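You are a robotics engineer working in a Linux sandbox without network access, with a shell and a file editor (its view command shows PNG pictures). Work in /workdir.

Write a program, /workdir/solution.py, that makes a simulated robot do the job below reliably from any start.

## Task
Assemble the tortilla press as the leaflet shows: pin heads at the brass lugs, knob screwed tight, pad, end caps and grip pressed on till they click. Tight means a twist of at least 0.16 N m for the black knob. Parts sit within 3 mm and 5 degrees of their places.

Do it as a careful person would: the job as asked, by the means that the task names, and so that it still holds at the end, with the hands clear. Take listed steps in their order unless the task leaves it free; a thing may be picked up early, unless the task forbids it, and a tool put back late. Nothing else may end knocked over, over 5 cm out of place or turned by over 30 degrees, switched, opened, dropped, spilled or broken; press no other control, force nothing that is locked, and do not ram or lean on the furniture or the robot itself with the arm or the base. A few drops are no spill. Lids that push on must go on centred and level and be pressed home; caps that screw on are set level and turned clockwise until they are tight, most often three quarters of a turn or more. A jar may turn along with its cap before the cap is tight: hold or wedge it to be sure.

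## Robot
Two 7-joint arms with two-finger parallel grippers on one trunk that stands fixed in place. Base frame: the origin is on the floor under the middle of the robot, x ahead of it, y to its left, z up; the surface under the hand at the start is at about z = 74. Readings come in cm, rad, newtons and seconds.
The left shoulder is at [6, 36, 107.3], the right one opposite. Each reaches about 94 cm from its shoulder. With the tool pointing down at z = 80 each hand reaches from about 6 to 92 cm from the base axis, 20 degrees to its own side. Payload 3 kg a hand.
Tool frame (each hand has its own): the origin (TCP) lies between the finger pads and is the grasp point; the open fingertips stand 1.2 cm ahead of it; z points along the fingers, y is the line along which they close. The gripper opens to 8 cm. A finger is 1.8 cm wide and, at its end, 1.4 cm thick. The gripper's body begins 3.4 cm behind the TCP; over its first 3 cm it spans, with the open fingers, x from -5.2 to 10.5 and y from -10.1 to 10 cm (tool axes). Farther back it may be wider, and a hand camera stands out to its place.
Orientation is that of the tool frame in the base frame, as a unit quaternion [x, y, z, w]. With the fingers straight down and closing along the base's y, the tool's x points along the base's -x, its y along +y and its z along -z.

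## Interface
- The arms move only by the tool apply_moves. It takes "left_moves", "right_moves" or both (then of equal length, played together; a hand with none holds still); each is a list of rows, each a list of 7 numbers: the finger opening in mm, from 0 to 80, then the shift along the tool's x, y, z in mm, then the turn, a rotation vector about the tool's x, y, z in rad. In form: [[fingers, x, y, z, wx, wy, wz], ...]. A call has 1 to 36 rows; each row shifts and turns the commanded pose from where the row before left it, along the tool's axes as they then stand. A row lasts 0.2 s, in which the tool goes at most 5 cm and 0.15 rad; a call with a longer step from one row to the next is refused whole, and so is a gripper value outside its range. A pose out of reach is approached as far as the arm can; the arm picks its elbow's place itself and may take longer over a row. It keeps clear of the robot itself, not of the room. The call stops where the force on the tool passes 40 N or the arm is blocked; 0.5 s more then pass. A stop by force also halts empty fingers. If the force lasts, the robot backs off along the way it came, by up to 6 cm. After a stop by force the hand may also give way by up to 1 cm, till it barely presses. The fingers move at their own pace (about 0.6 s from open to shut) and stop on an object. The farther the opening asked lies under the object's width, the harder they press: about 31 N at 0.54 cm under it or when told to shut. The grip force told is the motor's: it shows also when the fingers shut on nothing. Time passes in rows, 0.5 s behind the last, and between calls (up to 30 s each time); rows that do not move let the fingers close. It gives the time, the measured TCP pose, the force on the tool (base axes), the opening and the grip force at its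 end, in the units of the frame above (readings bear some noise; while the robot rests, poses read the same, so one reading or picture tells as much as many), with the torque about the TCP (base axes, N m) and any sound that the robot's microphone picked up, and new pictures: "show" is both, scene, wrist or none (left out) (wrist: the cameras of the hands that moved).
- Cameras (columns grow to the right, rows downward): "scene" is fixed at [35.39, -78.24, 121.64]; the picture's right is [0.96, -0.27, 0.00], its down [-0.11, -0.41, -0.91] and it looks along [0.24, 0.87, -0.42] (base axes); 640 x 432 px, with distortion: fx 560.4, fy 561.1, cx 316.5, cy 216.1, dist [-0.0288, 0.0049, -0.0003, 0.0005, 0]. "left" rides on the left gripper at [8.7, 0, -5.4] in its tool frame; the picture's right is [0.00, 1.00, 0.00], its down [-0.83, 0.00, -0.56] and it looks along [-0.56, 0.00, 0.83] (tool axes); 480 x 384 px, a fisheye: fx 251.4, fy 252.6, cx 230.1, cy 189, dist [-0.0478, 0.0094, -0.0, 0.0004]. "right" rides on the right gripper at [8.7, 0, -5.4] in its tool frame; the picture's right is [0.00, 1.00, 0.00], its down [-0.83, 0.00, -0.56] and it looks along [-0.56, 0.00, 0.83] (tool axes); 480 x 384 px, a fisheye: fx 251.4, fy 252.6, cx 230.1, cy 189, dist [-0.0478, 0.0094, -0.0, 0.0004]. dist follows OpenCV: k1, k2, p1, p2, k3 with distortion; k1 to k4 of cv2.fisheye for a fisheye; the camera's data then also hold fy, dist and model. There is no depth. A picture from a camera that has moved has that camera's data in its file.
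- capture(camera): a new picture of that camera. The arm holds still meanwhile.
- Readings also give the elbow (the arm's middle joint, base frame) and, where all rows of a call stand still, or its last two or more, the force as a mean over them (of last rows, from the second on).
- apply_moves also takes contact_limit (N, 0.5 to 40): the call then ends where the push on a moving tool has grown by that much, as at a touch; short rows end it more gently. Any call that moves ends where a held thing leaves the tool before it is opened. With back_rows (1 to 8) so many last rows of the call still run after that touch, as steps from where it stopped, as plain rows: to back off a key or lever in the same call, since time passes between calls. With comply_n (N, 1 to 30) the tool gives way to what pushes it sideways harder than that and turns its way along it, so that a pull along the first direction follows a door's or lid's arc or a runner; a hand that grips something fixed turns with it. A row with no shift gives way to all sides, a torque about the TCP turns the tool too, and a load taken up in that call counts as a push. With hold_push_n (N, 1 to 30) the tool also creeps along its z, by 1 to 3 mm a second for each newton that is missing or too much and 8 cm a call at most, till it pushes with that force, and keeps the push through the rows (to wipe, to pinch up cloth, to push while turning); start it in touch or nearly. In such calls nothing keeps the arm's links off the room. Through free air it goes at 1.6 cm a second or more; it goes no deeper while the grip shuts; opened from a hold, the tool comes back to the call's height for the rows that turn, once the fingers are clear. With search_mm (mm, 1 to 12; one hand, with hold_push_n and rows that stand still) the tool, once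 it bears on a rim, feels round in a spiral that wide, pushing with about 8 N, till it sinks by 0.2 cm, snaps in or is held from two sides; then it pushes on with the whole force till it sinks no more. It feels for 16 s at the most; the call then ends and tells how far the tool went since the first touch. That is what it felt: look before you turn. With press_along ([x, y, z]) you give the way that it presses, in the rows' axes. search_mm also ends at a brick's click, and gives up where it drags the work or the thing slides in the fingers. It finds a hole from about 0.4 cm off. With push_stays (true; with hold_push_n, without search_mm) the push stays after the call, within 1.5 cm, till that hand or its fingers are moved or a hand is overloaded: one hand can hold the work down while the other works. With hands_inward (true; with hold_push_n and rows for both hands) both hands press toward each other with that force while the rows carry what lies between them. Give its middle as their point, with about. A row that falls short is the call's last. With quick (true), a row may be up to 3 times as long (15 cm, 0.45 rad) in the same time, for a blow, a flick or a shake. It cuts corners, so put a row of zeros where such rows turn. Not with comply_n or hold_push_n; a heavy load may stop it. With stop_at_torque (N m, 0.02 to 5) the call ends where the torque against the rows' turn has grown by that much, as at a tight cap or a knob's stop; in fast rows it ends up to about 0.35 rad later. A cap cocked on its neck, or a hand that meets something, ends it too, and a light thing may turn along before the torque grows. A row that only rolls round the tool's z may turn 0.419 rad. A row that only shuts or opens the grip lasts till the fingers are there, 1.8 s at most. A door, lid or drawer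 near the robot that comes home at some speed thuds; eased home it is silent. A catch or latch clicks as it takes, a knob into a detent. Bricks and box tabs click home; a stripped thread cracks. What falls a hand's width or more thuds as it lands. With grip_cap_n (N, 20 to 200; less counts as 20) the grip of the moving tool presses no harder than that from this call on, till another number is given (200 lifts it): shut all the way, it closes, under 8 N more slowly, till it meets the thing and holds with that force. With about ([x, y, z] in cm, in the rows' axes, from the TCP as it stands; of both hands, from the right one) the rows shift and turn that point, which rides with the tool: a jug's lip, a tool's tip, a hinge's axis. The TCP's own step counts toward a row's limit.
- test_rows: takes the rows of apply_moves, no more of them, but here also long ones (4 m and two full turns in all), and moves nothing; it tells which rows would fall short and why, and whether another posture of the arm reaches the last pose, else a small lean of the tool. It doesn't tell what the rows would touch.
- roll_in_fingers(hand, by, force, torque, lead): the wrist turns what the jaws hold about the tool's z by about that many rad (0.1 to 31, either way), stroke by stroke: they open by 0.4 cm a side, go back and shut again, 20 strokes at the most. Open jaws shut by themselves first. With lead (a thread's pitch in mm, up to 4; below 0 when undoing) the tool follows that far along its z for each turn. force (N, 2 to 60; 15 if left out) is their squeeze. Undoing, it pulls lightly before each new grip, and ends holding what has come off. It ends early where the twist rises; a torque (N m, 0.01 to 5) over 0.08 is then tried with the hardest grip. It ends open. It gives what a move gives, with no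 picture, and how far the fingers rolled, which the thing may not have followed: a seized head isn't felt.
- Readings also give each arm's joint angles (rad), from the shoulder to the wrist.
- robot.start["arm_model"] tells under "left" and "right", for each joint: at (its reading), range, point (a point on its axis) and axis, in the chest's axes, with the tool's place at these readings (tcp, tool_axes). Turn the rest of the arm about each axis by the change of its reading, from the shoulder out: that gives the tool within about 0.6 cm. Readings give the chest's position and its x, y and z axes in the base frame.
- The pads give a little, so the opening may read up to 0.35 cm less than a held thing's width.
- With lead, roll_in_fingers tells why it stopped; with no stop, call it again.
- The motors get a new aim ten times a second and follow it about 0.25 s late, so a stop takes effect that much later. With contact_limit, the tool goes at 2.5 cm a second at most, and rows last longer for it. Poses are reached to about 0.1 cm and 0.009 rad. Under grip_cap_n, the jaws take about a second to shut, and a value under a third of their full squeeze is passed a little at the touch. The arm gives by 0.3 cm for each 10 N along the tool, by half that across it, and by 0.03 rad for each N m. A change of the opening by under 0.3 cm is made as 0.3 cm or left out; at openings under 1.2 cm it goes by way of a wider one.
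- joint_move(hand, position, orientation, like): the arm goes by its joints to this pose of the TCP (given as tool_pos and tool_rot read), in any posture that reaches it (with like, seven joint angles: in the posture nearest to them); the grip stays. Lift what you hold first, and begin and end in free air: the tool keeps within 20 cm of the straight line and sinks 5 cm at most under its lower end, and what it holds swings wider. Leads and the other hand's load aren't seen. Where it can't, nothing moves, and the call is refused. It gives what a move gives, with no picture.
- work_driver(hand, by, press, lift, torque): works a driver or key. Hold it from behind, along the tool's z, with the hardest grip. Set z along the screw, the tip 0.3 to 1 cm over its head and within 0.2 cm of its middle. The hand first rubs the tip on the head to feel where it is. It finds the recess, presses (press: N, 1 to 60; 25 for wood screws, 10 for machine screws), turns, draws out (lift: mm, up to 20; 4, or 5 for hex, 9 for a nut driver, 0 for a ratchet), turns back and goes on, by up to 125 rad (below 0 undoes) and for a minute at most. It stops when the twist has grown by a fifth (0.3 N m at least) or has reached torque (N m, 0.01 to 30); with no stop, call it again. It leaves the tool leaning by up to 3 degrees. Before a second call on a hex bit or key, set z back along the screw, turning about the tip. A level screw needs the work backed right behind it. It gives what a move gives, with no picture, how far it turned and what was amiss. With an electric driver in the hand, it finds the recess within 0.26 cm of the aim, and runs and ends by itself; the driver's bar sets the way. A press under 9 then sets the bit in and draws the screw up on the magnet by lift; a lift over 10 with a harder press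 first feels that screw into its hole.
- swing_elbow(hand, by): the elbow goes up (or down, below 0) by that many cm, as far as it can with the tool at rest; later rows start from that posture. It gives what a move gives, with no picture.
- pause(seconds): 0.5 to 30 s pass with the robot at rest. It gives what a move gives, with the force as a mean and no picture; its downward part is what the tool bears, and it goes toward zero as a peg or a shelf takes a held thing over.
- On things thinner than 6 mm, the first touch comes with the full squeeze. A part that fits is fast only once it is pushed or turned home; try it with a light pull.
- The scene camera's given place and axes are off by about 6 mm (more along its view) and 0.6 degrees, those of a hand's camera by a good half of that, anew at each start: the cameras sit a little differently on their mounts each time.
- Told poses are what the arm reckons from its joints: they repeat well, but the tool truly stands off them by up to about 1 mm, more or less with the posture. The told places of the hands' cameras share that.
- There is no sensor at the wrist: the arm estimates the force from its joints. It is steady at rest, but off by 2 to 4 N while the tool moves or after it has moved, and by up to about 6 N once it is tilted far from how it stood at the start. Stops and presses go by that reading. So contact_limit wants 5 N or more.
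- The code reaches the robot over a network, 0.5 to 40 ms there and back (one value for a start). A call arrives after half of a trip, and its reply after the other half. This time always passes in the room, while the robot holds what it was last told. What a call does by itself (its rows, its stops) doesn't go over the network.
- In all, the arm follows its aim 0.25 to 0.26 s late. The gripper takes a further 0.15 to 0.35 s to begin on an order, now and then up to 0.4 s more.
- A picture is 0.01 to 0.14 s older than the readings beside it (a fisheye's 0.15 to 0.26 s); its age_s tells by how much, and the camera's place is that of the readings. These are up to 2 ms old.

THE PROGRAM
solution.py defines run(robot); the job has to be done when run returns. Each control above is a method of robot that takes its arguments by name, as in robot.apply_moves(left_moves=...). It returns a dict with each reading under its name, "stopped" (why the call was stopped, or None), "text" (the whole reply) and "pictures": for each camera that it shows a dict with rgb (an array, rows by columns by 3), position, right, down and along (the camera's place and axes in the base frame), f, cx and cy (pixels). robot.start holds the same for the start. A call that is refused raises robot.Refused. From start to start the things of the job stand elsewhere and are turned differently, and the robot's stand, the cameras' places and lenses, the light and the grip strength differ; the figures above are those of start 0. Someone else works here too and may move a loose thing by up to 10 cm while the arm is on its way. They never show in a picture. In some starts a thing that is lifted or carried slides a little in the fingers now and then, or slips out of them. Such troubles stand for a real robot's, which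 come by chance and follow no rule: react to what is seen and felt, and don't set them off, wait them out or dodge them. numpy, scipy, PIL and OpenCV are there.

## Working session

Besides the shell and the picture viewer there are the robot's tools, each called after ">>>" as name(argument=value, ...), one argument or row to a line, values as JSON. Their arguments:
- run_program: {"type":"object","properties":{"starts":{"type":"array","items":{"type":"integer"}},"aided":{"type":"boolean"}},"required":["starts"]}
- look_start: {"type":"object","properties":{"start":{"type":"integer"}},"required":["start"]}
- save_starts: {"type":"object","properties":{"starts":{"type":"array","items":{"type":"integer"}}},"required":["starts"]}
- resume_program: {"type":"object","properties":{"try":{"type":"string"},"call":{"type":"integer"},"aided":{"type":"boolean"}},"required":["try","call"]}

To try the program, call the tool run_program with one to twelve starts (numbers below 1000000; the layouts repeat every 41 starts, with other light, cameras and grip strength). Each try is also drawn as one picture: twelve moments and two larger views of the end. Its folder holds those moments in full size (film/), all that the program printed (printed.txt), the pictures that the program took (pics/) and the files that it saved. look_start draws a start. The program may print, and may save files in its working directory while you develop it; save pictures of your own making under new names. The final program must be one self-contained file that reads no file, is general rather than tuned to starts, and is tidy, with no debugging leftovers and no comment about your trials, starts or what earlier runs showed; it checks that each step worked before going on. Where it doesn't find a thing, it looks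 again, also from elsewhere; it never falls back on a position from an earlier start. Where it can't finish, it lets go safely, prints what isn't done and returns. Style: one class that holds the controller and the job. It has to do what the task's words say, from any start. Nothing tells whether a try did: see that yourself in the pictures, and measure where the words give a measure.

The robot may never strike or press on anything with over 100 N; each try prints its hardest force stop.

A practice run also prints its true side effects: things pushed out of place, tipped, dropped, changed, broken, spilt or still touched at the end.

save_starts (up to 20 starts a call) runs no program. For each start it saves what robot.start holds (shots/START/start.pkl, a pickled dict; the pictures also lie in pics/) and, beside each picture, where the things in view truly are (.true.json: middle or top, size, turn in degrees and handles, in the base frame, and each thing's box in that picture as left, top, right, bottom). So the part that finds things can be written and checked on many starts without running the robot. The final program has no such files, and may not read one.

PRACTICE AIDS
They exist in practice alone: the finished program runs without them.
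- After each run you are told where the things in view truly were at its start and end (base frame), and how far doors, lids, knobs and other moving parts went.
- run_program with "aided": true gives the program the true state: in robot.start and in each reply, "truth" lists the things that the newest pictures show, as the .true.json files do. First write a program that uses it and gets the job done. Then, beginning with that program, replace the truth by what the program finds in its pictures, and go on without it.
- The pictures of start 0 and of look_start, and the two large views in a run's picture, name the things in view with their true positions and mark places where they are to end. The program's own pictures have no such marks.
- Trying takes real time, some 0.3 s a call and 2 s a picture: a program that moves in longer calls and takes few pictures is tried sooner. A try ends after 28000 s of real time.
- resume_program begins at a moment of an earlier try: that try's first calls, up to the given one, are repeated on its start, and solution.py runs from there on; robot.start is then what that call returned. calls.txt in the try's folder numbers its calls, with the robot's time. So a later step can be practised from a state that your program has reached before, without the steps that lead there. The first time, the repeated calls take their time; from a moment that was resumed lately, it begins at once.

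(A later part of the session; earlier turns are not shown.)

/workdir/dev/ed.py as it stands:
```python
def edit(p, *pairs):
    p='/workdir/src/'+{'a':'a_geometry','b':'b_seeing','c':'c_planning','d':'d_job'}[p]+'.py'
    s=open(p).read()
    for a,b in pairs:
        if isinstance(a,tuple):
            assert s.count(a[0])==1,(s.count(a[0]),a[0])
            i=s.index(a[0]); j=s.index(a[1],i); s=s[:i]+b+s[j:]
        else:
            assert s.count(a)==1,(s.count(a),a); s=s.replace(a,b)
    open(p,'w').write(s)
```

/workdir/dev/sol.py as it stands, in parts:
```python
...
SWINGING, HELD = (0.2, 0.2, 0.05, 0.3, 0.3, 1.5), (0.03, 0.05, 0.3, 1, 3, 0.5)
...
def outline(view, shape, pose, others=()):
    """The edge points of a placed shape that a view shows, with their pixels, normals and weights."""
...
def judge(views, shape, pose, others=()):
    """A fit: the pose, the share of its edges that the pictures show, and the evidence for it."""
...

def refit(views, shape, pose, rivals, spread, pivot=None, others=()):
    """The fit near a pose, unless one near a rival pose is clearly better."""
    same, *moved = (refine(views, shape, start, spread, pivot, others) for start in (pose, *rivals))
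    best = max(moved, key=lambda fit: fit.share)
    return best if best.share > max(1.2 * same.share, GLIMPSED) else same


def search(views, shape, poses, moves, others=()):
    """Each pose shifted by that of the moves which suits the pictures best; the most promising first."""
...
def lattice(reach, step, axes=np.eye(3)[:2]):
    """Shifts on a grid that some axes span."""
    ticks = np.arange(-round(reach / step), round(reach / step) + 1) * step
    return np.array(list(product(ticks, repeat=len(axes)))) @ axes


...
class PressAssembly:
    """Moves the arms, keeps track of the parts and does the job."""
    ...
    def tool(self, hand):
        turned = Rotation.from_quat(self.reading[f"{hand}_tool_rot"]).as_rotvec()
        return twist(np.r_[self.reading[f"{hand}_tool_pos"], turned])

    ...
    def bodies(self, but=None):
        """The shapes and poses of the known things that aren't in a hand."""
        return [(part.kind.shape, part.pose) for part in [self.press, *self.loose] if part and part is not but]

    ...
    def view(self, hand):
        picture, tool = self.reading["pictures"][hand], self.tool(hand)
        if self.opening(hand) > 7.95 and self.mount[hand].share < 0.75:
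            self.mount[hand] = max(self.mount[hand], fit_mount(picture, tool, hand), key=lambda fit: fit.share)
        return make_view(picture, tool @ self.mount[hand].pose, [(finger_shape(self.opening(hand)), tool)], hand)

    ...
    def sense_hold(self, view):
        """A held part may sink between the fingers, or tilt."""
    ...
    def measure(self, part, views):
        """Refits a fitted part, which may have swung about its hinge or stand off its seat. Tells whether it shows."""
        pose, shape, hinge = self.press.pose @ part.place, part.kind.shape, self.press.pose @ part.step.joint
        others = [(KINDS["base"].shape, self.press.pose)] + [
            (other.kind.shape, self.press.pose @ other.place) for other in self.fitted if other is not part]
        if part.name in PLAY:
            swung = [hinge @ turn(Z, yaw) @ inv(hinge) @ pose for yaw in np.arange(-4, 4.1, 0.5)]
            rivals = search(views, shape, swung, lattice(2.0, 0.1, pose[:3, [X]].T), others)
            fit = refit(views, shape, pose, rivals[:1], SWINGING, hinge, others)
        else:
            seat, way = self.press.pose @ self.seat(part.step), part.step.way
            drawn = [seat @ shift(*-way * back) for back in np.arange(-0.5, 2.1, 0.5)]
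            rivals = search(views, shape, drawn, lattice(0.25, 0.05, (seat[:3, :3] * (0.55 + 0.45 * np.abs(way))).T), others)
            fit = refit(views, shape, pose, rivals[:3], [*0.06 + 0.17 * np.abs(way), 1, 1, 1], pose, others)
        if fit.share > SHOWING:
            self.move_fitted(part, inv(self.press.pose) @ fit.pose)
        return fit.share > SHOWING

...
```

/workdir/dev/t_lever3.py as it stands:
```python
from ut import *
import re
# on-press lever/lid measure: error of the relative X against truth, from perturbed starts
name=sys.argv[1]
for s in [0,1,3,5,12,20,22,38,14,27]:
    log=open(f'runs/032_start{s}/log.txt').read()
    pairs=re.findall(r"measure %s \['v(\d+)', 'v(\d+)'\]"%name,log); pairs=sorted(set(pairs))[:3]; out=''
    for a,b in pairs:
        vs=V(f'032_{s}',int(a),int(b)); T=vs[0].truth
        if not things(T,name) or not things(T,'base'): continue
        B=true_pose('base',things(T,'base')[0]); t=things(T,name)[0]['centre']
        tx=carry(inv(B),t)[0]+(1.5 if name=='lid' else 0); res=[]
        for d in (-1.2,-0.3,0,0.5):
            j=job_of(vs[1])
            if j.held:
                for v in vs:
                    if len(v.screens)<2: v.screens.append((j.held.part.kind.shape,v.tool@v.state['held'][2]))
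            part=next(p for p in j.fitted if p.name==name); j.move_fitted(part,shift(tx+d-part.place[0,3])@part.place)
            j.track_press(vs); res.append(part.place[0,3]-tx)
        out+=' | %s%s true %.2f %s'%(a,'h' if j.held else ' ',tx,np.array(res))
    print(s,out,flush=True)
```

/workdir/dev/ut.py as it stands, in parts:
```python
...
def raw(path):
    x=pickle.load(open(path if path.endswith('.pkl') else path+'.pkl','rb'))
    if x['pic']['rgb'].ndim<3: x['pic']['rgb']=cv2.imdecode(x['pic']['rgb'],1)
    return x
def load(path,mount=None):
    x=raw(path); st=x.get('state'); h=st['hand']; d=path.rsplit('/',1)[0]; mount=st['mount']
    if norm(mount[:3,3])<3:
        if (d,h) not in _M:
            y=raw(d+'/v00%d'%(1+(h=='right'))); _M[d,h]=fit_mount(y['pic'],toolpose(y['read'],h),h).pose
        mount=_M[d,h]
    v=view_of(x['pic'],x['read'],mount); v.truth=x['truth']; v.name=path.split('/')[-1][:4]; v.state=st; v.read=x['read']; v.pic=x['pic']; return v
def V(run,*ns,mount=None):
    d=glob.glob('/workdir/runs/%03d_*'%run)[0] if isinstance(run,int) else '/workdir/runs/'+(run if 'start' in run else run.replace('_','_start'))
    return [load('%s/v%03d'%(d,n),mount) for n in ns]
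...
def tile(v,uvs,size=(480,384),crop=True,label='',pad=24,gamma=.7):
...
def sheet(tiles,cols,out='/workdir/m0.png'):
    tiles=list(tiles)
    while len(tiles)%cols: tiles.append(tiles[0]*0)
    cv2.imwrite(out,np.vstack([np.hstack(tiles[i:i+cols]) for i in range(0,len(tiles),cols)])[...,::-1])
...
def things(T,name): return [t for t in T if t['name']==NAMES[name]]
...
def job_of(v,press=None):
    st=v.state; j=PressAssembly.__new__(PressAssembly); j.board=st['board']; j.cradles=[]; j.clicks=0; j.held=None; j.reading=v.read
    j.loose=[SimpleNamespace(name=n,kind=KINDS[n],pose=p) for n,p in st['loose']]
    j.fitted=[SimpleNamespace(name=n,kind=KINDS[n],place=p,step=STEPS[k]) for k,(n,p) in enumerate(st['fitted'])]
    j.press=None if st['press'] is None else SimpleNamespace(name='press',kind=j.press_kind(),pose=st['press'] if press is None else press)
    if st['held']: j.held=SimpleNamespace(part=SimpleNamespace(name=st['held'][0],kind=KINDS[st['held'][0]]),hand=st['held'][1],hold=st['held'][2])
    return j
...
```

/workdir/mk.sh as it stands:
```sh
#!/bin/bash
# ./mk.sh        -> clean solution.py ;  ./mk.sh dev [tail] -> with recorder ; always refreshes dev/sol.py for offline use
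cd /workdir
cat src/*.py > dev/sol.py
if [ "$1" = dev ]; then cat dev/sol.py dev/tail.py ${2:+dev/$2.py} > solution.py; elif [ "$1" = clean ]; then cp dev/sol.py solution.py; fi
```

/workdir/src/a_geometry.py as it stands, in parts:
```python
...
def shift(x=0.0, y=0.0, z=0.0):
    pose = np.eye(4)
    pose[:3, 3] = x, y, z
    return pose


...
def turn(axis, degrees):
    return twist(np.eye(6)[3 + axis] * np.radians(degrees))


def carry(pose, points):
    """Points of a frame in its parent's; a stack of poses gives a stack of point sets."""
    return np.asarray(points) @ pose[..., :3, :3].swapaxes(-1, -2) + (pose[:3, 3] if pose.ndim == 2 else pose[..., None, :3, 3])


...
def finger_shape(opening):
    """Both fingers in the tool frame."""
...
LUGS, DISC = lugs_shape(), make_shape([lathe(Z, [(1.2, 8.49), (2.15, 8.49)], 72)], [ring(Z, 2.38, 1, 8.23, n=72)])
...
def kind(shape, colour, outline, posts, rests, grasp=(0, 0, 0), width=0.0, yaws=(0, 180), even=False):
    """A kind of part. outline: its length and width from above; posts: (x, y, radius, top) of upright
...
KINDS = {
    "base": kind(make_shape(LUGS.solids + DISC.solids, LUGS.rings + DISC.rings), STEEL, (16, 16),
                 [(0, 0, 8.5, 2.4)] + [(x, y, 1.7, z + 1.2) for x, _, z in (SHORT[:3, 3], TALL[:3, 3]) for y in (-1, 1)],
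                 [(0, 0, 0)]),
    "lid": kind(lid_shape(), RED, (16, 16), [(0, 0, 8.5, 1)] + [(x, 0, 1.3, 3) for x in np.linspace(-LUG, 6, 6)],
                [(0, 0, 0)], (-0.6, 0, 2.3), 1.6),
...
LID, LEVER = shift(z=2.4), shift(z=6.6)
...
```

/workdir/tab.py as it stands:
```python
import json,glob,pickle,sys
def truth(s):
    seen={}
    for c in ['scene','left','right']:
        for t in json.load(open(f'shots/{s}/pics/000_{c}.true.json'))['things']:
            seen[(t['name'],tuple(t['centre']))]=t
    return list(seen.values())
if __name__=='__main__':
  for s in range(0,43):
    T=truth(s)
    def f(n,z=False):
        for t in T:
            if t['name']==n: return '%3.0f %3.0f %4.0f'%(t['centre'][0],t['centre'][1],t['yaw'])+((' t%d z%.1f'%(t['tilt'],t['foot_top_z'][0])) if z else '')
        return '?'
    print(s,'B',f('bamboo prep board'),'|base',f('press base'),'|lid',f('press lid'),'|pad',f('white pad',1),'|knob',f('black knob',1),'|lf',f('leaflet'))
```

```bash
cd /workdir; ./py - <<'E'
from ed import *
edit('b',('def refit(views, shape, pose, rivals, spread, pivot=None, others=()):\n    """The fit near a pose, unless one near a rival pose is clearly better."""',
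'def refit(views, shape, pose, rivals, spread, pivot=None, others=(), margin=1.2):\n    """The fit near a pose, unless one near a rival pose is better by a margin."""'),("max(1.2 * same.share","max(margin * same.share"))
edit('d',("rivals[:1], SWINGING, hinge, others)","rivals[:1], SWINGING, hinge, others, margin=0.97)"))
E
./mk.sh lib; ./py dev/t_lever3.py lever > /tmp/l1.txt &
./lg 032_27 | awk '/do_step 6/{p=1} /do_step 7/{p=0} p' | grep "hold\|track" | cut -c1-150;  ./py - <<'E'
from ut import *
tiles=[]
for run,ns in (('032_27',(80,81,85)),('032_20',(115,131,135))):
  for v in V(run,*ns):
    st=v.state; P=v.tool@st['held'][2]; j=job_of(v); j.sense_hold(v); P2=v.tool@j.held.hold
    e=outline(v,KINDS['pin'].shape,P2)
    tiles.append(tile(v,[e.pixels],(420,400),pad=50))
sheet(tiles,3)
E
wait; cat /tmp/l1.txt
```

```text
 track pin v079 share 0.46 err [0.03 0.04 0. ] dyaw 179.6 tilt 90
 hold v080 share 0.40 [-0.01 0.01 0.08 -0.03 -0.47 -0.09] err [-0.02 0.08 0.12] dyaw -176.8 tilt 91
 hold v081 share 0.39 [-0.01 0.01 0.1 -0.06 -0.03 -0.1 ] err [-0. 0.05 0.24] dyaw -166.7 tilt 93
 hold v082 share 0.50 [-0.01 0.02 0.12 -0.11 1.47 -0.3 ] err [-0.06 -0. 0.07] dyaw -166.3 tilt 93
 hold v083 share 0.47 [-0. 0.01 0.12 -0.07 2.14 -0.3 ] err [-0.02 0.05 0.09] dyaw -165.6 tilt 93
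 hold v084 share 0.30 [-0. 0.01 0.12 -0.07 2.14 -0.3 ] err [-0.03 0.1 0.33] dyaw -151.4 tilt 96
 hold v085 share 0.33 [-0. 0.01 0.12 -0.07 2.14 -0.3 ] err [-0.01 0.02 0.26] dyaw -159.6 tilt 94
 hold v086 share 0.51 [ 0. 0.01 0.16 -0.07 3.98 -0.33] err [-0.05 -0.07 0.15] dyaw -154.2 tilt 96
 hold v087 share 0.43 [ 0. -0. 0.16 0. 3.78 -0.29] err [-0.01 0.02 0.12] dyaw -154.0 tilt 96
 hold v088 share 0.38 [ 0.01 -0.01 0.13 0.08 4.8 -0.22] err [0.03 0. 0.15] dyaw -153.6 tilt 96
 hold v089 share 0.43 [ 0.01 -0. 0.13 -0. 4.95 -0.24] err [-0.06 0.01 0.09] dyaw -175.6 tilt 91
0  | 083  true -0.00 [-0.04 -0.04 -0.04 -0.04] | 088h true -0.00 [-0.07 -0.07 -0.07 -0.05] | 090  true -0.07 [-0.02 -0.01 -0.01  0.  ]
1  | 069  true 0.00 [0.07 0.08 0.08 0.08] | 074h true 0.00 [0.05 0.06 0.06 0.06] | 076  true -0.07 [0.01 0.01 0.01 0.01]
3  | 065  true 0.00 [0.01 0.01 0.01 0.01] | 070h true 0.00 [0.03 0.03 0.03 0.04] | 072  true -0.22 [0.05 0.05 0.06 0.06]
5  | 072  true 0.00 [0. 0. 0. 0.] | 077h true 0.00 [0.02 0.03 0.03 0.03] | 079  true -0.14 [-0.02 -0.01 -0.01 -0.01]
12  | 081  true -0.73 [0.03 0.04 0.04 0.03] | 086h true -0.73 [0.03 0.03 0.03 0.03] | 090h true -0.73 [0.03 0.03 0.03 0.03]
20  | 106  true 0.14 [-0.04 -0.03 -0.04 -0.04] | 109  true 0.28 [-0.09 -0.09 -0.09 -0.1 ] | 114h true 0.28 [-0.05 -0.05 -0.04 -0.04]
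22  | 076  true -1.21 [-0.04 -0.04 -0.04 -0.04] | 081h true -1.21 [-0.04 -0.04 -0.04 -0.04] | 083  true -1.30 [0.03 0.02 0.03 0.03]
38  | 077  true -0.07 [-0.04 -0.04 -0.03 -0.03] | 082h true -0.07 [-0.02 -0.04 -0.04  0.01] | 084  true -0.07 [-0.04 -0.06 -0.04 -0.04]
14  | 070  true 0.22 [0.02 0.03 0.03 0.03] | 073  true 0.05 [0.02 0.02 0.01 0.02] | 078h true 0.05 [0.01 0.01 0.01 0.02]
27  | 075  true 0.00 [0.05 0.05 0.05 0.05] | 080h true 0.00 [-0.03 -0.03 -0.03  0.01] | 084h true 0.00 [-0.04 -0.04 -0.04 -0.02]
```

View /workdir/m0.png

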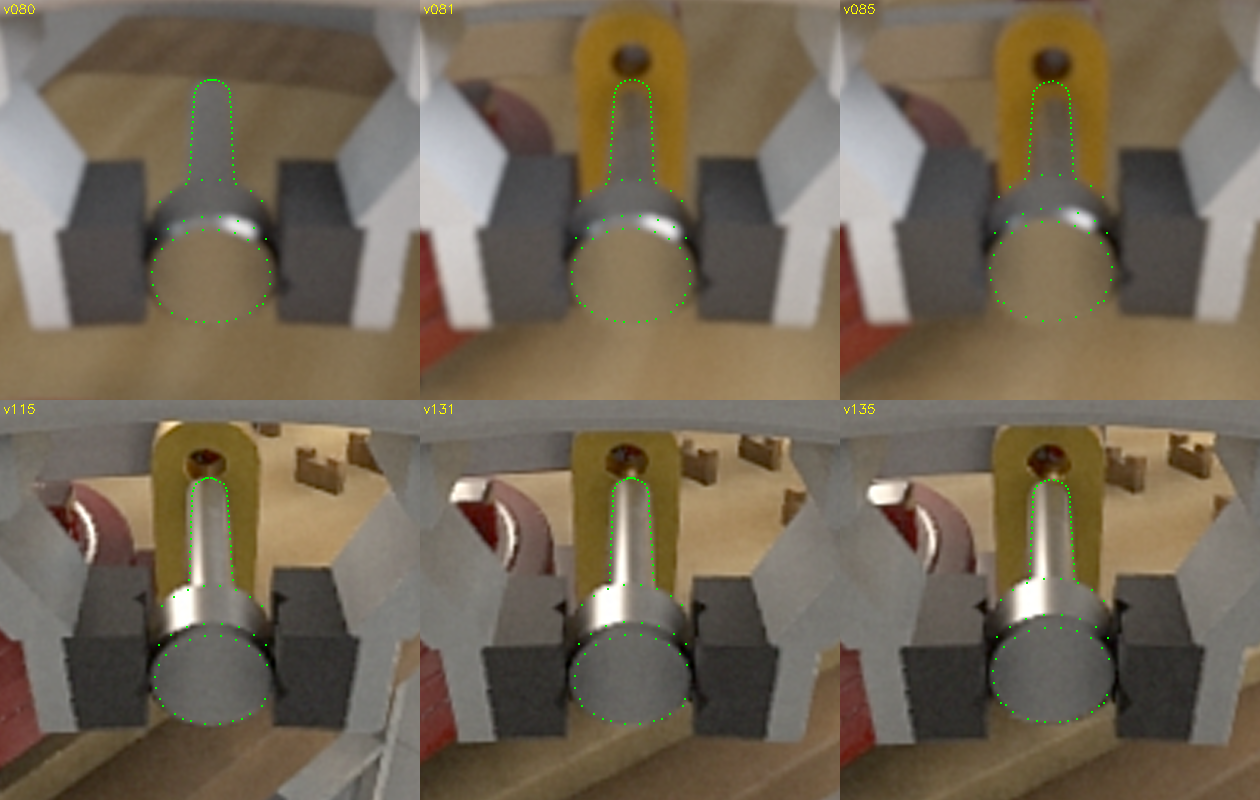

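```bash
cd /workdir; cat > dev/t_pin.py <<'E'
from ut import *
import re, sol
S=KINDS['pin'].shape
def tiperr(P,T):
    c=carry(P,S.centre); t=min(things(T,'pin'),key=lambda t:norm(c-t['centre']))
    return carry(P,(5.77,0,0))[2], t, c
data=[]
import os
if not os.path.exists('/tmp/pins.pkl'):
  for s in [0,1,3,5,12,20,22,38,14,27,33]:
    log=open(f'runs/032_start{s}/log.txt').read()
    for n in re.findall(r'hold v(\d+)',log):
        x=raw(f'runs/032_start{s}/v{n}')
        if x['state']['held'][0]=='pin' and things(x['truth'],'pin'): data.append((s,int(n)))
  pickle.dump(data,open('/tmp/pins.pkl','wb'))
data=pickle.load(open('/tmp/pins.pkl','rb'))
def evaluate(sense,label):
    errs=[]
    for s,n in data:
        if s in(12,20) and n%2: continue
        v=V(f'032_{s}',n)[0]; j=job_of(v); sense(j,v); P=v.tool@j.held.hold
        z,t,c=tiperr(P,v.truth)
        errs.append((s,n,z-(t['centre'][2]-3.45*np.sin(np.radians(t['tilt']-90))*SIGN),c[2]-t['centre'][2],t['tilt']))
    e=np.array(errs); print(label,'n',len(e),'tip mean %.3f sd %.3f'%(e[:,2].mean(),e[:,2].std()),'bad',[(int(a),int(b),round(c,2)) for a,b,c,d,_ in errs if abs(c-np.median(e[:,2]))>0.15],flush=True)
    return e
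SIGN=1
if __name__=='__main__':
    e=evaluate(PressAssembly.sense_hold,'now')
    def variant(margin,tip,spread=HELD):
        def sense(self,view):
            S.stress=np.where(S.points[:,0]>5.2,tip,1)
            tool, shape, others = self.tool(view.hand), self.held.part.kind.shape, self.bodies()
            tilted = [tool @ turn(Y, pitch) @ self.held.hold for pitch in np.arange(-12, 13, 1.5)]
            slid = search([view], shape, tilted, lattice(1.2, 0.06, tool[:3, [Z]].T), others)
            fit = refit([view], shape, tool @ self.held.hold, slid[:3], spread, tool, others,margin)
            if fit.share > 0.3: self.held.hold = inv(tool) @ fit.pose
        return sense
    for m,t in eval(sys.argv[1]): evaluate(variant(m,t),f'{m} {t}')
E
./py dev/t_pin.py "[(1.0,1),(1.2,4)]" > /tmp/l1.txt & sleep 20; ./py dev/t_pin.py "[(1.0,4),(1.05,8)]" > /tmp/l2.txt; wait; cat /tmp/l1.txt /tmp/l2.txt | sed 's/np.float64//g'
```

```text
now n 65 tip mean 0.108 sd 0.126 bad [(1, 75, (-0.12)), (12, 108, (-0.16)), (22, 81, (-0.1)), (22, 82, (-0.15)), (14, 78, (-0.07)), (27, 20, (0.43)), (27, 81, (0.42)), (27, 84, (0.56)), (27, 85, (0.5)), (27, 86, (0.27)), (27, 87, (0.25))]
1.0 1 n 65 tip mean 0.144 sd 0.265 bad [(1, 75, (-0.12)), (5, 24, (-0.1)), (5, 78, (0.24)), (22, 81, (-0.12)), (22, 82, (-0.3)), (14, 78, (-0.07)), (27, 20, (1.11)), (27, 81, (1.24)), (27, 85, (1.24)), (27, 87, (0.25)), (27, 89, (0.83)), (33, 36, (-0.06))]
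1.2 4 n 65 tip mean 0.134 sd 0.174 bad [(22, 81, (-0.21)), (22, 82, (-0.3)), (27, 20, (1.11)), (27, 87, (0.3)), (27, 89, (0.82))]
now n 65 tip mean 0.108 sd 0.126 bad [(1, 75, (-0.12)), (12, 108, (-0.16)), (22, 81, (-0.1)), (22, 82, (-0.15)), (14, 78, (-0.07)), (27, 20, (0.43)), (27, 81, (0.42)), (27, 84, (0.56)), (27, 85, (0.5)), (27, 86, (0.27)), (27, 87, (0.25))]
1.0 4 n 65 tip mean 0.173 sd 0.267 bad [(0, 36, (0.75)), (1, 75, (0.75)), (5, 24, (-0.6)), (5, 25, (0.84)), (22, 81, (-0.21)), (22, 82, (-0.36)), (38, 30, (0.86)), (27, 20, (1.11)), (27, 87, (0.64)), (27, 89, (0.82)), (33, 37, (0.55))]
1.05 8 n 65 tip mean 0.186 sd 0.290 bad [(0, 36, (0.76)), (5, 24, (-0.66)), (5, 25, (0.84)), (12, 16, (0.27)), (22, 81, (-0.21)), (22, 82, (-0.31)), (38, 30, (0.86)), (27, 20, (1.11)), (27, 85, (1.24)), (27, 87, (0.64)), (27, 89, (0.82)), (33, 37, (0.56))]
```

```bash
cd /workdir; for s in 0 1 3 5 9 12 20 22 38 14 27 33; do echo -n "$s: "; ./lg 032_$s | grep -A6 "line_up lid" | grep "hold\|press v\|press \[\|SETB" | sed -e 's/ at .*err//' -e 's/\[ *-\?0\.[0-9]* .*tilt.*//' | tr '\n' ' ' | cut -c1-220; echo; done; ./py - <<'E'
from ut import *
tiles=[]
for run,ns in (('032_9',(12,)),('032_38',(9,10)),('032_33',(29,30)),('032_3',(12,))):
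  for v in V(run,*ns):
    st=v.state; P=st['press']
    if st['held']: v.screens.append((KINDS['lid'].shape,v.tool@st['held'][2]))
    e=outline(v,LUGS,P,[(DISC,P)]); print(v.name,judge([v],LUGS,P,[(DISC,P)]).share,e.weights.sum())
    tiles.append(tile(v,[e.pixels],(420,336),crop=False))
sheet(tiles,3)
E
```

```text
0:  hold v024 share 0.65   press v024 share 0.42   hold v025 share 0.64   press ['v024', 'v025'] share 0.62  

1:  hold v017 share 0.70   press v017 share 0.70   hold v018 share 0.70   press ['v017', 'v018'] share 0.66  

3:  hold v012 share 0.66   press v012 share 0.55   hold v013 share 0.66   press ['v012', 'v013'] share 0.71  

5:  hold v017 share 0.67   press v017 share 0.66   hold v018 share 0.68   press ['v017', 'v018'] share 0.67  

9:  hold v012 share 0.75   !! SETBACK the press isn't where it was  hold v013 share 0.71   hold v019 share 0.74   !! SETBACK the press isn't where it was  hold v020 share 0.71   hold v026 share 0.74   !! SETBACK the press i

12:  hold v009 share 0.65   press v009 share 0.53   hold v010 share 0.66   press ['v009', 'v010'] share 0.51  

20:  hold v028 share 0.52   press v028 share 0.50   hold v029 share 0.55   press ['v028', 'v029'] share 0.52   hold v036 share 0.54   press v036 share 0.47   hold v037 share 0.54   press ['v036', 'v037'] share 0.51  

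22:  hold v023 share 0.66   press v023 share 0.57   hold v024 share 0.65   press ['v023', 'v024'] share 0.59  

38:  hold v015 share 0.63   !! SETBACK the press isn't where it was  hold v016 share 0.72   hold v022 share 0.64   press v022 share 0.63   hold v023 share 0.65   press ['v022', 'v023'] share 0.69  

14:  hold v015 share 0.66   press v015 share 0.46   hold v016 share 0.67   press ['v015', 'v016'] share 0.66  

27:  hold v012 share 0.59   press v012 share 0.49   hold v013 share 0.60   press ['v012', 'v013'] share 0.60  

33:  !! SETBACK a part slipped out of the fingers  !! SETBACK a part slipped out of the fingers  find press v018 | share 0.65   hold v029 share 0.66   press v029 share 0.58   hold v030 share 0.69   press ['v029', 'v030'] sha

v012 0.0 0.0
v009 0.6670191654118323 378.3457822006145
v010 0.24324329539571865 293.3804849236127
v029 0.5707406631890279 44.84883650644067
v030 0.528884122240665 189.99223665227316
v012 0.169248554948744 56.72310750311301
```

View /workdir/m0.png

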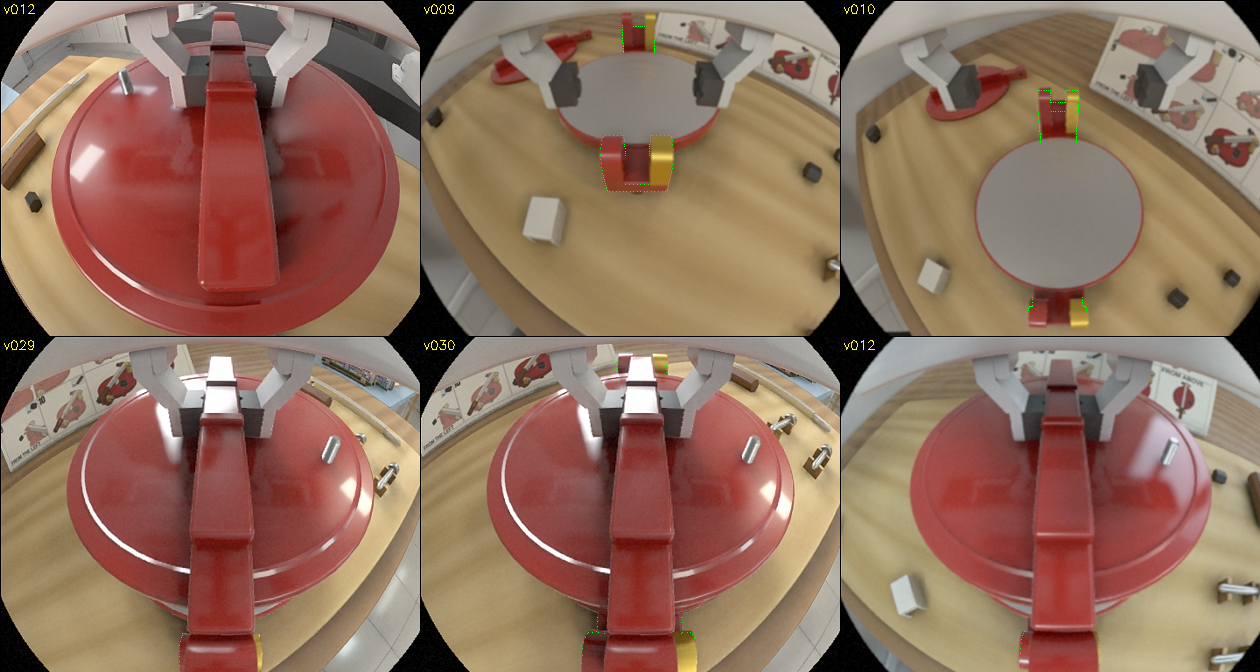

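```bash
cd /workdir; ./py - <<'E'
from ut import *
v=V('032_9',12)[0]; st=v.state; P=st['press']; K=KINDS['lid']
for g in (0,1):
  for h in (7,10):
    for along in (-8,-4,0,4,8,12):
        line='g%d h%d along %3d '%(g,h,along)
        for aside in (0,8,12,14,16,18):
            tool=P@LID@shift(z=h)@K.grasps[g]@shift(-along,aside)
            v.camera=tool@st['mount']; v.screens=[(finger_shape(1.6),tool),(K.shape,tool@inv(K.grasps[g]))]
            e=outline(v,LUGS,P,[(DISC,P)]); w=e.weights
            line+=' %4.0f/%4.0f'%(w[e.points[:,0]<0].sum(),w[e.points[:,0]>0].sum())
        print(line)
  tool=P@LID@shift(z=3.5)@K.grasps[g]
  v.camera=tool@st['mount']; v.screens=[(finger_shape(1.6),tool),(K.shape,tool@inv(K.grasps[g]))]
  e=outline(v,LUGS,P,[(DISC,P)]); w=e.weights; print('close',w[e.points[:,0]<0].sum(),w[e.points[:,0]>0].sum())
E
```

```text
g0 h7 along  -8     0/  18    0/  44   80/   7  173/  41  187/ 114  151/ 176
g0 h7 along  -4     0/   0  158/   0  259/  45  228/ 118  134/ 179   68/ 207
g0 h7 along   0    44/   0  210/   4   86/  88   37/ 137   16/ 179    0/ 216
g0 h7 along   4     0/   0    0/   0    0/  54    0/ 128    0/ 186    0/ 227
g0 h7 along   8     0/   0    0/   0    0/  70    0/ 159    0/ 213    0/ 200
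g0 h7 along  12     0/   0    0/   0    0/ 166    0/ 199    0/ 167    0/ 111
g0 h10 along  -8     0/   0    0/   0    0/   5   68/  31  155/  71  196/ 122
g0 h10 along  -4     0/   0   78/   0  224/   0  256/  25  224/  57  156/ 100
g0 h10 along   0    29/   0  285/   0  172/   0  103/   6   47/  37   24/  89
g0 h10 along   4     0/   0    3/   0    9/   0    0/   0    0/  46    0/ 108
g0 h10 along   8     0/   0    0/   0    0/   0    0/  29    0/  83    0/ 177
g0 h10 along  12     0/   0    0/   0    0/  40    0/ 130    0/ 194    0/ 195
close 78.29393650274261 28.810055315052487
g1 h7 along  -8     0/   0    0/   0   16/ 118   61/ 122  103/ 117  138/  79
g1 h7 along  -4     0/   0    0/ 118   13/  84   34/  67   86/  62  123/  43
g1 h7 along   0     0/   0    0/  75    0/  38   18/  17   51/   0  114/   0
g1 h7 along   4     0/   0    0/   0    0/   0   11/   0   49/   0  118/   0
g1 h7 along   8     0/   0    0/   0    0/   0   27/   0   84/   0  119/   0
g1 h7 along  12     0/   0    0/   0   25/   0   96/   0  103/   0   81/   0
g1 h10 along  -8     0/   0    0/   0    0/  34    0/  88    3/ 135   25/ 124
g1 h10 along  -4     0/   0    0/  39    0/ 134    0/ 104    0/  77   11/  69
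g1 h10 along   0     0/   0    0/  89    0/  69    0/  47    0/  25    0/   5
g1 h10 along   4     0/   0    0/   0    0/   0    0/   0    0/   0   11/   0
g1 h10 along   8     0/   0    0/   0    0/   0    0/   0    0/   0   37/   0
g1 h10 along  12     0/   0    0/   0    0/   0    0/   0   61/   0  105/   0
close 0.0 0.0
```

```bash
cd /workdir; ./lg 032_20 | awk '/do_step 0/{p=1} /do_step 1/{p=0} p' | grep -A12 "line_up" | head -24 | cut -c1-160; ./lg 032_20 | awk '/do_step 3/{p=1} /do_step 4/{p=0} p' | grep -v "measure\|fingers" | cut -c1-160 | head -64
```

```text
 > line_up lid @145
 hold v028 share 0.52 [-0.09 0.01 0.05 0.45 -0.12 0.07] err [-0.01 0.05 -0.02] dyaw -0.3 tilt 0
 press v028 share 0.50 at [60.95 3.91] -140.4 err [0.05 0.01 0. ] dyaw -0.4 tilt 0
 .151 l cl9 at [61.53 4.35 83.69] F [1.5, -1.6, -4.3] op 1.6
 hold v029 share 0.55 [-0.13 0.01 0.05 0.41 0.15 0.14] err [ 0.04 -0.01 -0.04] dyaw -0.4 tilt 0
 press ['v028', 'v029'] share 0.52 at [60.93 3.91] -140.6 err [0.03 0.01 0. ] dyaw -0.6 tilt 0
 > lower lid @153
 .155 l cl7 at [61.47 4.36 80.61] F [4.1, -1.3, -1.8] op 1.6 TOUCH row 16
 short_by 0.46
 short_by 0.46
 !! SETBACK the lid didn't go home
> recover @156
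 > put_down @157
--
 > line_up lid @186
 hold v036 share 0.54 [-0.11 0.01 -0.12 0.32 -0.34 0.1 ] err [0.04 0.03 0.01] dyaw -0.6 tilt 0
 press v036 share 0.47 at [60.9 3.88] -140.5 err [ 0. -0.02 0. ] dyaw -0.5 tilt 0
 .192 l cl9 at [61.5 4.36 83.42] F [0.7, -1.2, -4.1] op 1.6
 hold v037 share 0.54 [-0.14 0. -0.12 0.28 -0.03 0.17] err [ 0.01 -0.05 -0.02] dyaw 0.2 tilt 0
 press ['v036', 'v037'] share 0.51 at [60.88 3.88] -140.6 err [-0.02 -0.02 0. ] dyaw -0.6 tilt 0
 > lower lid @195
 .197 l cl7 at [61.47 4.35 80.05] F [1.2, -2.3, -4.6] op 1.6 TOUCH row 19
 short_by 0.07
 fingers l 2.3 2.3
> do_step 3 pad @387
 > locate pad @387
 find pad v069 | share 0.65 at [53.21 17.61 75.15] h -16 up 0.00 err [-0.09 -0.06 0.05] dyaw 179.8 tilt 90
 > tip_over pad @395
 > move_aside pad @395
 > pick left pad @395
 track pad v070 share 0.49 err [-0.02 -0.04 0.05] dyaw 178.9 tilt 90
 .401 l cl9 at [52.17 17.72 75.52] F [-0.6, -3.1, 1.7] op 4.51
 > put_down @403
 hold v071 share 0.71 [ -0.61 0. 0.29 -68.51 68.65 -69.65] err [-0.08 -0.02 0.1 ] dyaw 15.2 tilt 90
 .408 l cl6 at [61.38 33.95 76.93] F [0.8, -1.8, 2.2] op 3.01 TOUCH row 18
 .410 l cl7 at [61.4 33.93 80.44] F [0.7, -1.2, 0.2] op 3.9
 > locate pad @410
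 find pad v073 | share 0.67 at [60.29 33.94 76.55] h 4 up 0.00 err [-0.02 -0.03 0.05] dyaw 179.4 tilt 90
 > tip_over pad @418
 > pick left pad @418
 track pad v074 share 0.75 err [-0.01 0.02 0.05] dyaw -180.0 tilt 90
 .424 l cl9 at [61.45 33.94 77.12] F [1.5, -3.3, 1.8] op 4.48
> recover @426
 .428 l cl7 at [61.41 33.97 84.47] F [1.2, -3.0, -0.7] op 1.22
 > locate press @428
 find press v076 | share 0.53 at [60.95 3.9 75.4 ] h -140 up 1.00 err [0.05 0.1 0. ] dyaw -0.3 tilt 0
> do_step 3 pad @436
 > locate pad @436
 find pad v078 | share 0.67 at [60.06 34. 76.55] h -109 up -0.00 err [-0.06 -0.04 0.05] dyaw -178.5 tilt 90
 > tip_over pad @444
 > pick left pad @444
 track pad v079 share 0.80 err [-0.11 -0. 0.05] dyaw -178.1 tilt 90
 home_in l [ 0.02 -0.05 0.01 -0.29 0.42 0.13]
 .452 l cl9 at [60.96 33.53 77.11] F [1.5, -2.8, 0.5] op 4.48
 > put_down @454
 hold v080 share 0.77 [ -0.83 0. -0.13 -33.67 33.71 -85.35] err [-0.03 0.04 0.01] dyaw -0.1 tilt 18
 .459 l cl6 at [60.98 33.45 76.94] F [0.7, 1.6, 3.2] op 3.01 TOUCH row 17
 .461 l cl7 at [61.01 33.45 80.4 ] F [1.0, 1.2, -0.2] op 3.9
 > locate pad @461
 find pad v082 | share 0.68 at [61.09 33.38 75.4 ] h -118 up 1.00 err [-0.01 -0.02 -0. ] dyaw -178.6 tilt 0
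 > pick left pad @469
 track pad v083 share 0.73 err [-0.02 0.05 -0. ] dyaw -180.0 tilt 0
 .477 l cl9 at [61.05 33.46 77.09] F [1.9, -0.4, 2.4] op 3.71
 > line_up pad @479
 hold v084 share 0.61 [0. 0.01 0.1 0.04 1.49 0.01] err [0.04 0.04 0.04] dyaw 179.6 tilt 0
 press v084 share 0.56 at [60.99 3.92] -140.2 err [0.09 0.12 0. ] dyaw -0.2 tilt 0
 .485 l cl9 at [61.46 4.25 83.76] F [-0.3, -0.4, 1.7] op 2.21
 hold v085 share 0.52 [-0. 0.01 0.06 -0. 0.58 0.01] err [-0.05 -0.08 0.12] dyaw -179.9 tilt 2
 press ['v084', 'v085'] share 0.55 at [60.89 3.87] -140.3 err [-0.01 0.07 0. ] dyaw -0.3 tilt 0
 > push_on pad @487
 .488 l apply {'hold_push_n': 28, 'search_mm': 3} at [61.08 4.19 81.17] F [0.1, -0.5, 1.1] op 2.21 the left tool went since the first touch: [-0.31, 0.03, -0.11
 .490 l cl7 at [61.11 4.11 84.8 ] F [3.0, -1.5, -1.5] op 2.91
 > inspect pad @490
 press ['v086', 'v087'] share 0.56 at [60.88 3.88] -140.3 err [-0.02 0.08 0. ] dyaw -0.3 tilt 0
 > set_right lid @498
 press v088 share 0.59 at [60.94 3.92] -140.1 err [0.04 0.12 0. ] dyaw -0.1 tilt 0
 .507 r cl9 at [57.76 1.22 80.51] F [0.3, -0.6, 0.6] op 4.0
 .509 r cl9 at [57.83 1.25 80.55] F [-1.6, -1.9, 4.0] op 1.6
 .511 r cl7 at [57.86 1.32 83.96] F [0.9, -0.7, -1.3] op 2.5
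 > inspect lid @511
 press ['v089', 'v090'] share 0.54 at [60.82 3.88] -140.2 err [-0.08 -0.02 0. ] dyaw -0.2 tilt 0
```

```bash
cd /workdir; ./lg 032_33 | awk '/do_step 4/{p=1} /do_step 5/{p=0} p' | grep -v "measure lid\|fingers" | cut -c1-160 | head -70
```

```text
> do_step 4 knob @384
 > locate knob @384
 find knob v068 | share 0.53 at [56.26 40.18 75.57] h -174 up 0.00 err [-0.02 -0.14 -0.03] dyaw -93.0 tilt 90
 > tip_over knob @395
 > move_aside knob @395
 > pick left knob @395
 track knob v069 share 0.46 err [ 0.05 -0.12 -0.03] dyaw -93.2 tilt 90
 .401 l cl9 at [56.22 41.59 75.51] F [-1.2, 1.2, 2.5] op 4.28
 > put_down @403
 hold v070 share 0.49 [-0.23 0.56 -0.03 89.69 0.3 -0.4 ] err [-0.07 -0.08 -0.04] dyaw -89.5 tilt 90
 .408 l cl6 at [59.09 19.5 76.91] F [-1.3, -0.1, 2.3] op 2.8 TOUCH row 17
 .410 l cl7 at [59.02 19.56 80.42] F [-0.5, 0.1, -1.0] op 3.7
 > locate knob @410
 find knob v072
 > survey @416
 find press v075 | share 0.48 at [61.16 -4.84 75.4 ] h -37 up 1.00 err [0.06 0.06 0.01] dyaw -1.1 tilt 0
 find lever v075 | share 0.69 at [ 65.62 -39.92 76.2 ] h -2 up 1.00 err [-0.28 0.18 -0. ] dyaw -0.2 tilt 90
 find grip v075 | share 0.72 at [ 72.64 -33.22 76.7 ] h -2 up 1.00 err [-0.24 0.08 -0. ] dyaw -0.2 tilt 90
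 find knob v075 | share 0.49 at [58.41 17.36 75.4 ] h -140 up 1.00 err [ 0.01 0.06 -0.22] dyaw 57.0 tilt 90
 find pin v075 | share 0.50 at [ 59.6 -27.87 77. ] h 87 up 1.00 err [-0.07 0.05 -0. ] dyaw 178.8 tilt 90
 find cap v075 | share 0.44 at [ 74.54 -25.53 76.2 ] h 81 up 1.00 err [-0.36 -0.02 0. ] dyaw -95.7 tilt 90
 !! SETBACK the knob had to be searched for
> recover @431
 > locate press @431
 find press v077 | share 0.57 at [61.23 -4.78 75.4 ] h -37 up 1.00 err [0.13 0.12 0.01] dyaw -0.9 tilt 0
> do_step 4 knob @439
 > locate knob @439
 find knob v079 | share 0.54 at [56.96 17.73 76.97] h 72 up 0.00 err [-0.12 0.01 -0.03] dyaw -90.4 tilt 90
 > tip_over knob @450
 > pick left knob @450
 track knob v080 share 0.48 err [-0.03 -0. -0.03] dyaw -90.5 tilt 90
 .456 l cl9 at [58.61 17.22 77.13] F [-0.4, -1.0, 2.0] op 4.58
 > put_down @458
 hold v081 share 0.49 [-0.36 0.01 -0.13 -0. 41.8 0. ] err [ 0.02 -0.01 -0.02] dyaw -176.5 tilt 18
 .463 l cl6 at [58.63 17.22 77.38] F [-0.7, 0.4, 0.3] op 3.16 TOUCH row 17
 .465 l cl7 at [58.59 17.22 80.84] F [-1.6, 1.0, -1.6] op 4.08
 > locate knob @465
 find knob v083 | share 0.71 at [57.58 17.53 75.4 ] h 179 up 1.00 err [-0.02 0.03 -0.01] dyaw -74.7 tilt 0
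 > pick left knob @473
 track knob v084 share 0.70 err [ 0.03 0.02 -0.01] dyaw -75.0 tilt 0
 .479 l cl9 at [57.61 17.55 77.42] F [-0.2, 0.9, 0.4] op 4.68
 > line_up knob @481
 hold v085 share 0.42 [-0.03 -0.01 0.1 0.22 0.66 -0. ] err [-0.03 -0.03 -0.08] dyaw 105.3 tilt 1
 press v085 share 0.64 at [61.13 -4.89] -36.8 err [0.03 0.01 0.01] dyaw -0.8 tilt 0
 .487 l cl9 at [56.4 -7.83 83.13] F [-1.2, -0.3, 1.6] op 3.2
 hold v086 share 0.37 [-0.02 -0. 0.09 0.18 0.89 -0. ] err [-0.01 -0.04 -0.07] dyaw 105.4 tilt 1
 press ['v085', 'v086'] share 0.63 at [61.1 -4.9] -36.6 err [-0. -0. 0.01] dyaw -0.6 tilt 0
 > push_on knob @489
 .490 l apply {'hold_push_n': 8, 'search_mm': 3} at [56.29 -7.81 81.21] F [-3.2, -2.9, 9.3] op 3.2 the left tool went since the first touch: [-0.12, 0.06, -0.02
 short_by -0.10
 .492 l cl7 at [56.33 -7.52 84.22] F [0.0, 0.7, -1.0] op 3.9
 > inspect knob @492
 press ['v087', 'v088'] share 0.56 at [61.06 -4.87] -36.2 err [-0.04 -0.07 0.01] dyaw 0.8 tilt 0
 measure knob ['v087', 'v088'] share 0.68 misfit [-0.05 0.03 -0.06 -0.3 -0.5 -0. ] err [-0.04 0.12 -0.17] dyaw 106.5 tilt 0
 > screw_knob knob @503
 press v089 share 0.70 at [60.96 -4.84] -36.4 err [-0.14 -0.04 0.01] dyaw 0.6 tilt 0
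 measure knob v089 share 0.64 misfit [-0.04 0.04 0.09 -0.3 -0.4 -0.02] err [-0.07 0.1 -0. ] dyaw 106.6 tilt 0
 .509 r cl9 at [56.24 -7.66 81.2 ] F [2.5, -2.1, 2.7] op 4.7
 > inspect knob @520
 press ['v090', 'v091'] share 0.58 at [61.04 -4.85] -36.2 err [ 0.04 -0.05 0.01] dyaw -0.2 tilt 0
 measure knob ['v090', 'v091'] share 0.67 misfit [-0.05 0.04 -0.67 -0. 0.07 0. ] err [-0.03 0.14 -0.18] dyaw 99.2 tilt 0
 > set_right lid @528
 press v092 share 0.76 at [60.98 -4.9 ] -36.2 err [-0.02 -0.1 0.01] dyaw -0.2 tilt 0
 home_in l [ 0.05 0.09 0.03 0.22 -0.07 -0.1 ]
 .541 l cl9 at [64.15 -7.13 80.49] F [-0.9, 0.7, -0.3] op 3.9
 .543 l cl9 at [64.23 -7.22 80.48] F [-0.6, 2.4, 0.3] op 1.6
 .545 l cl7 at [64.21 -7.23 84.01] F [-0.8, 0.2, -1.4] op 2.48
 > inspect lid @545
 press ['v093', 'v094'] share 0.57 at [61.05 -4.87] -36.2 err [ 0.05 -0.07 0.01] dyaw -0.2 tilt 0
```

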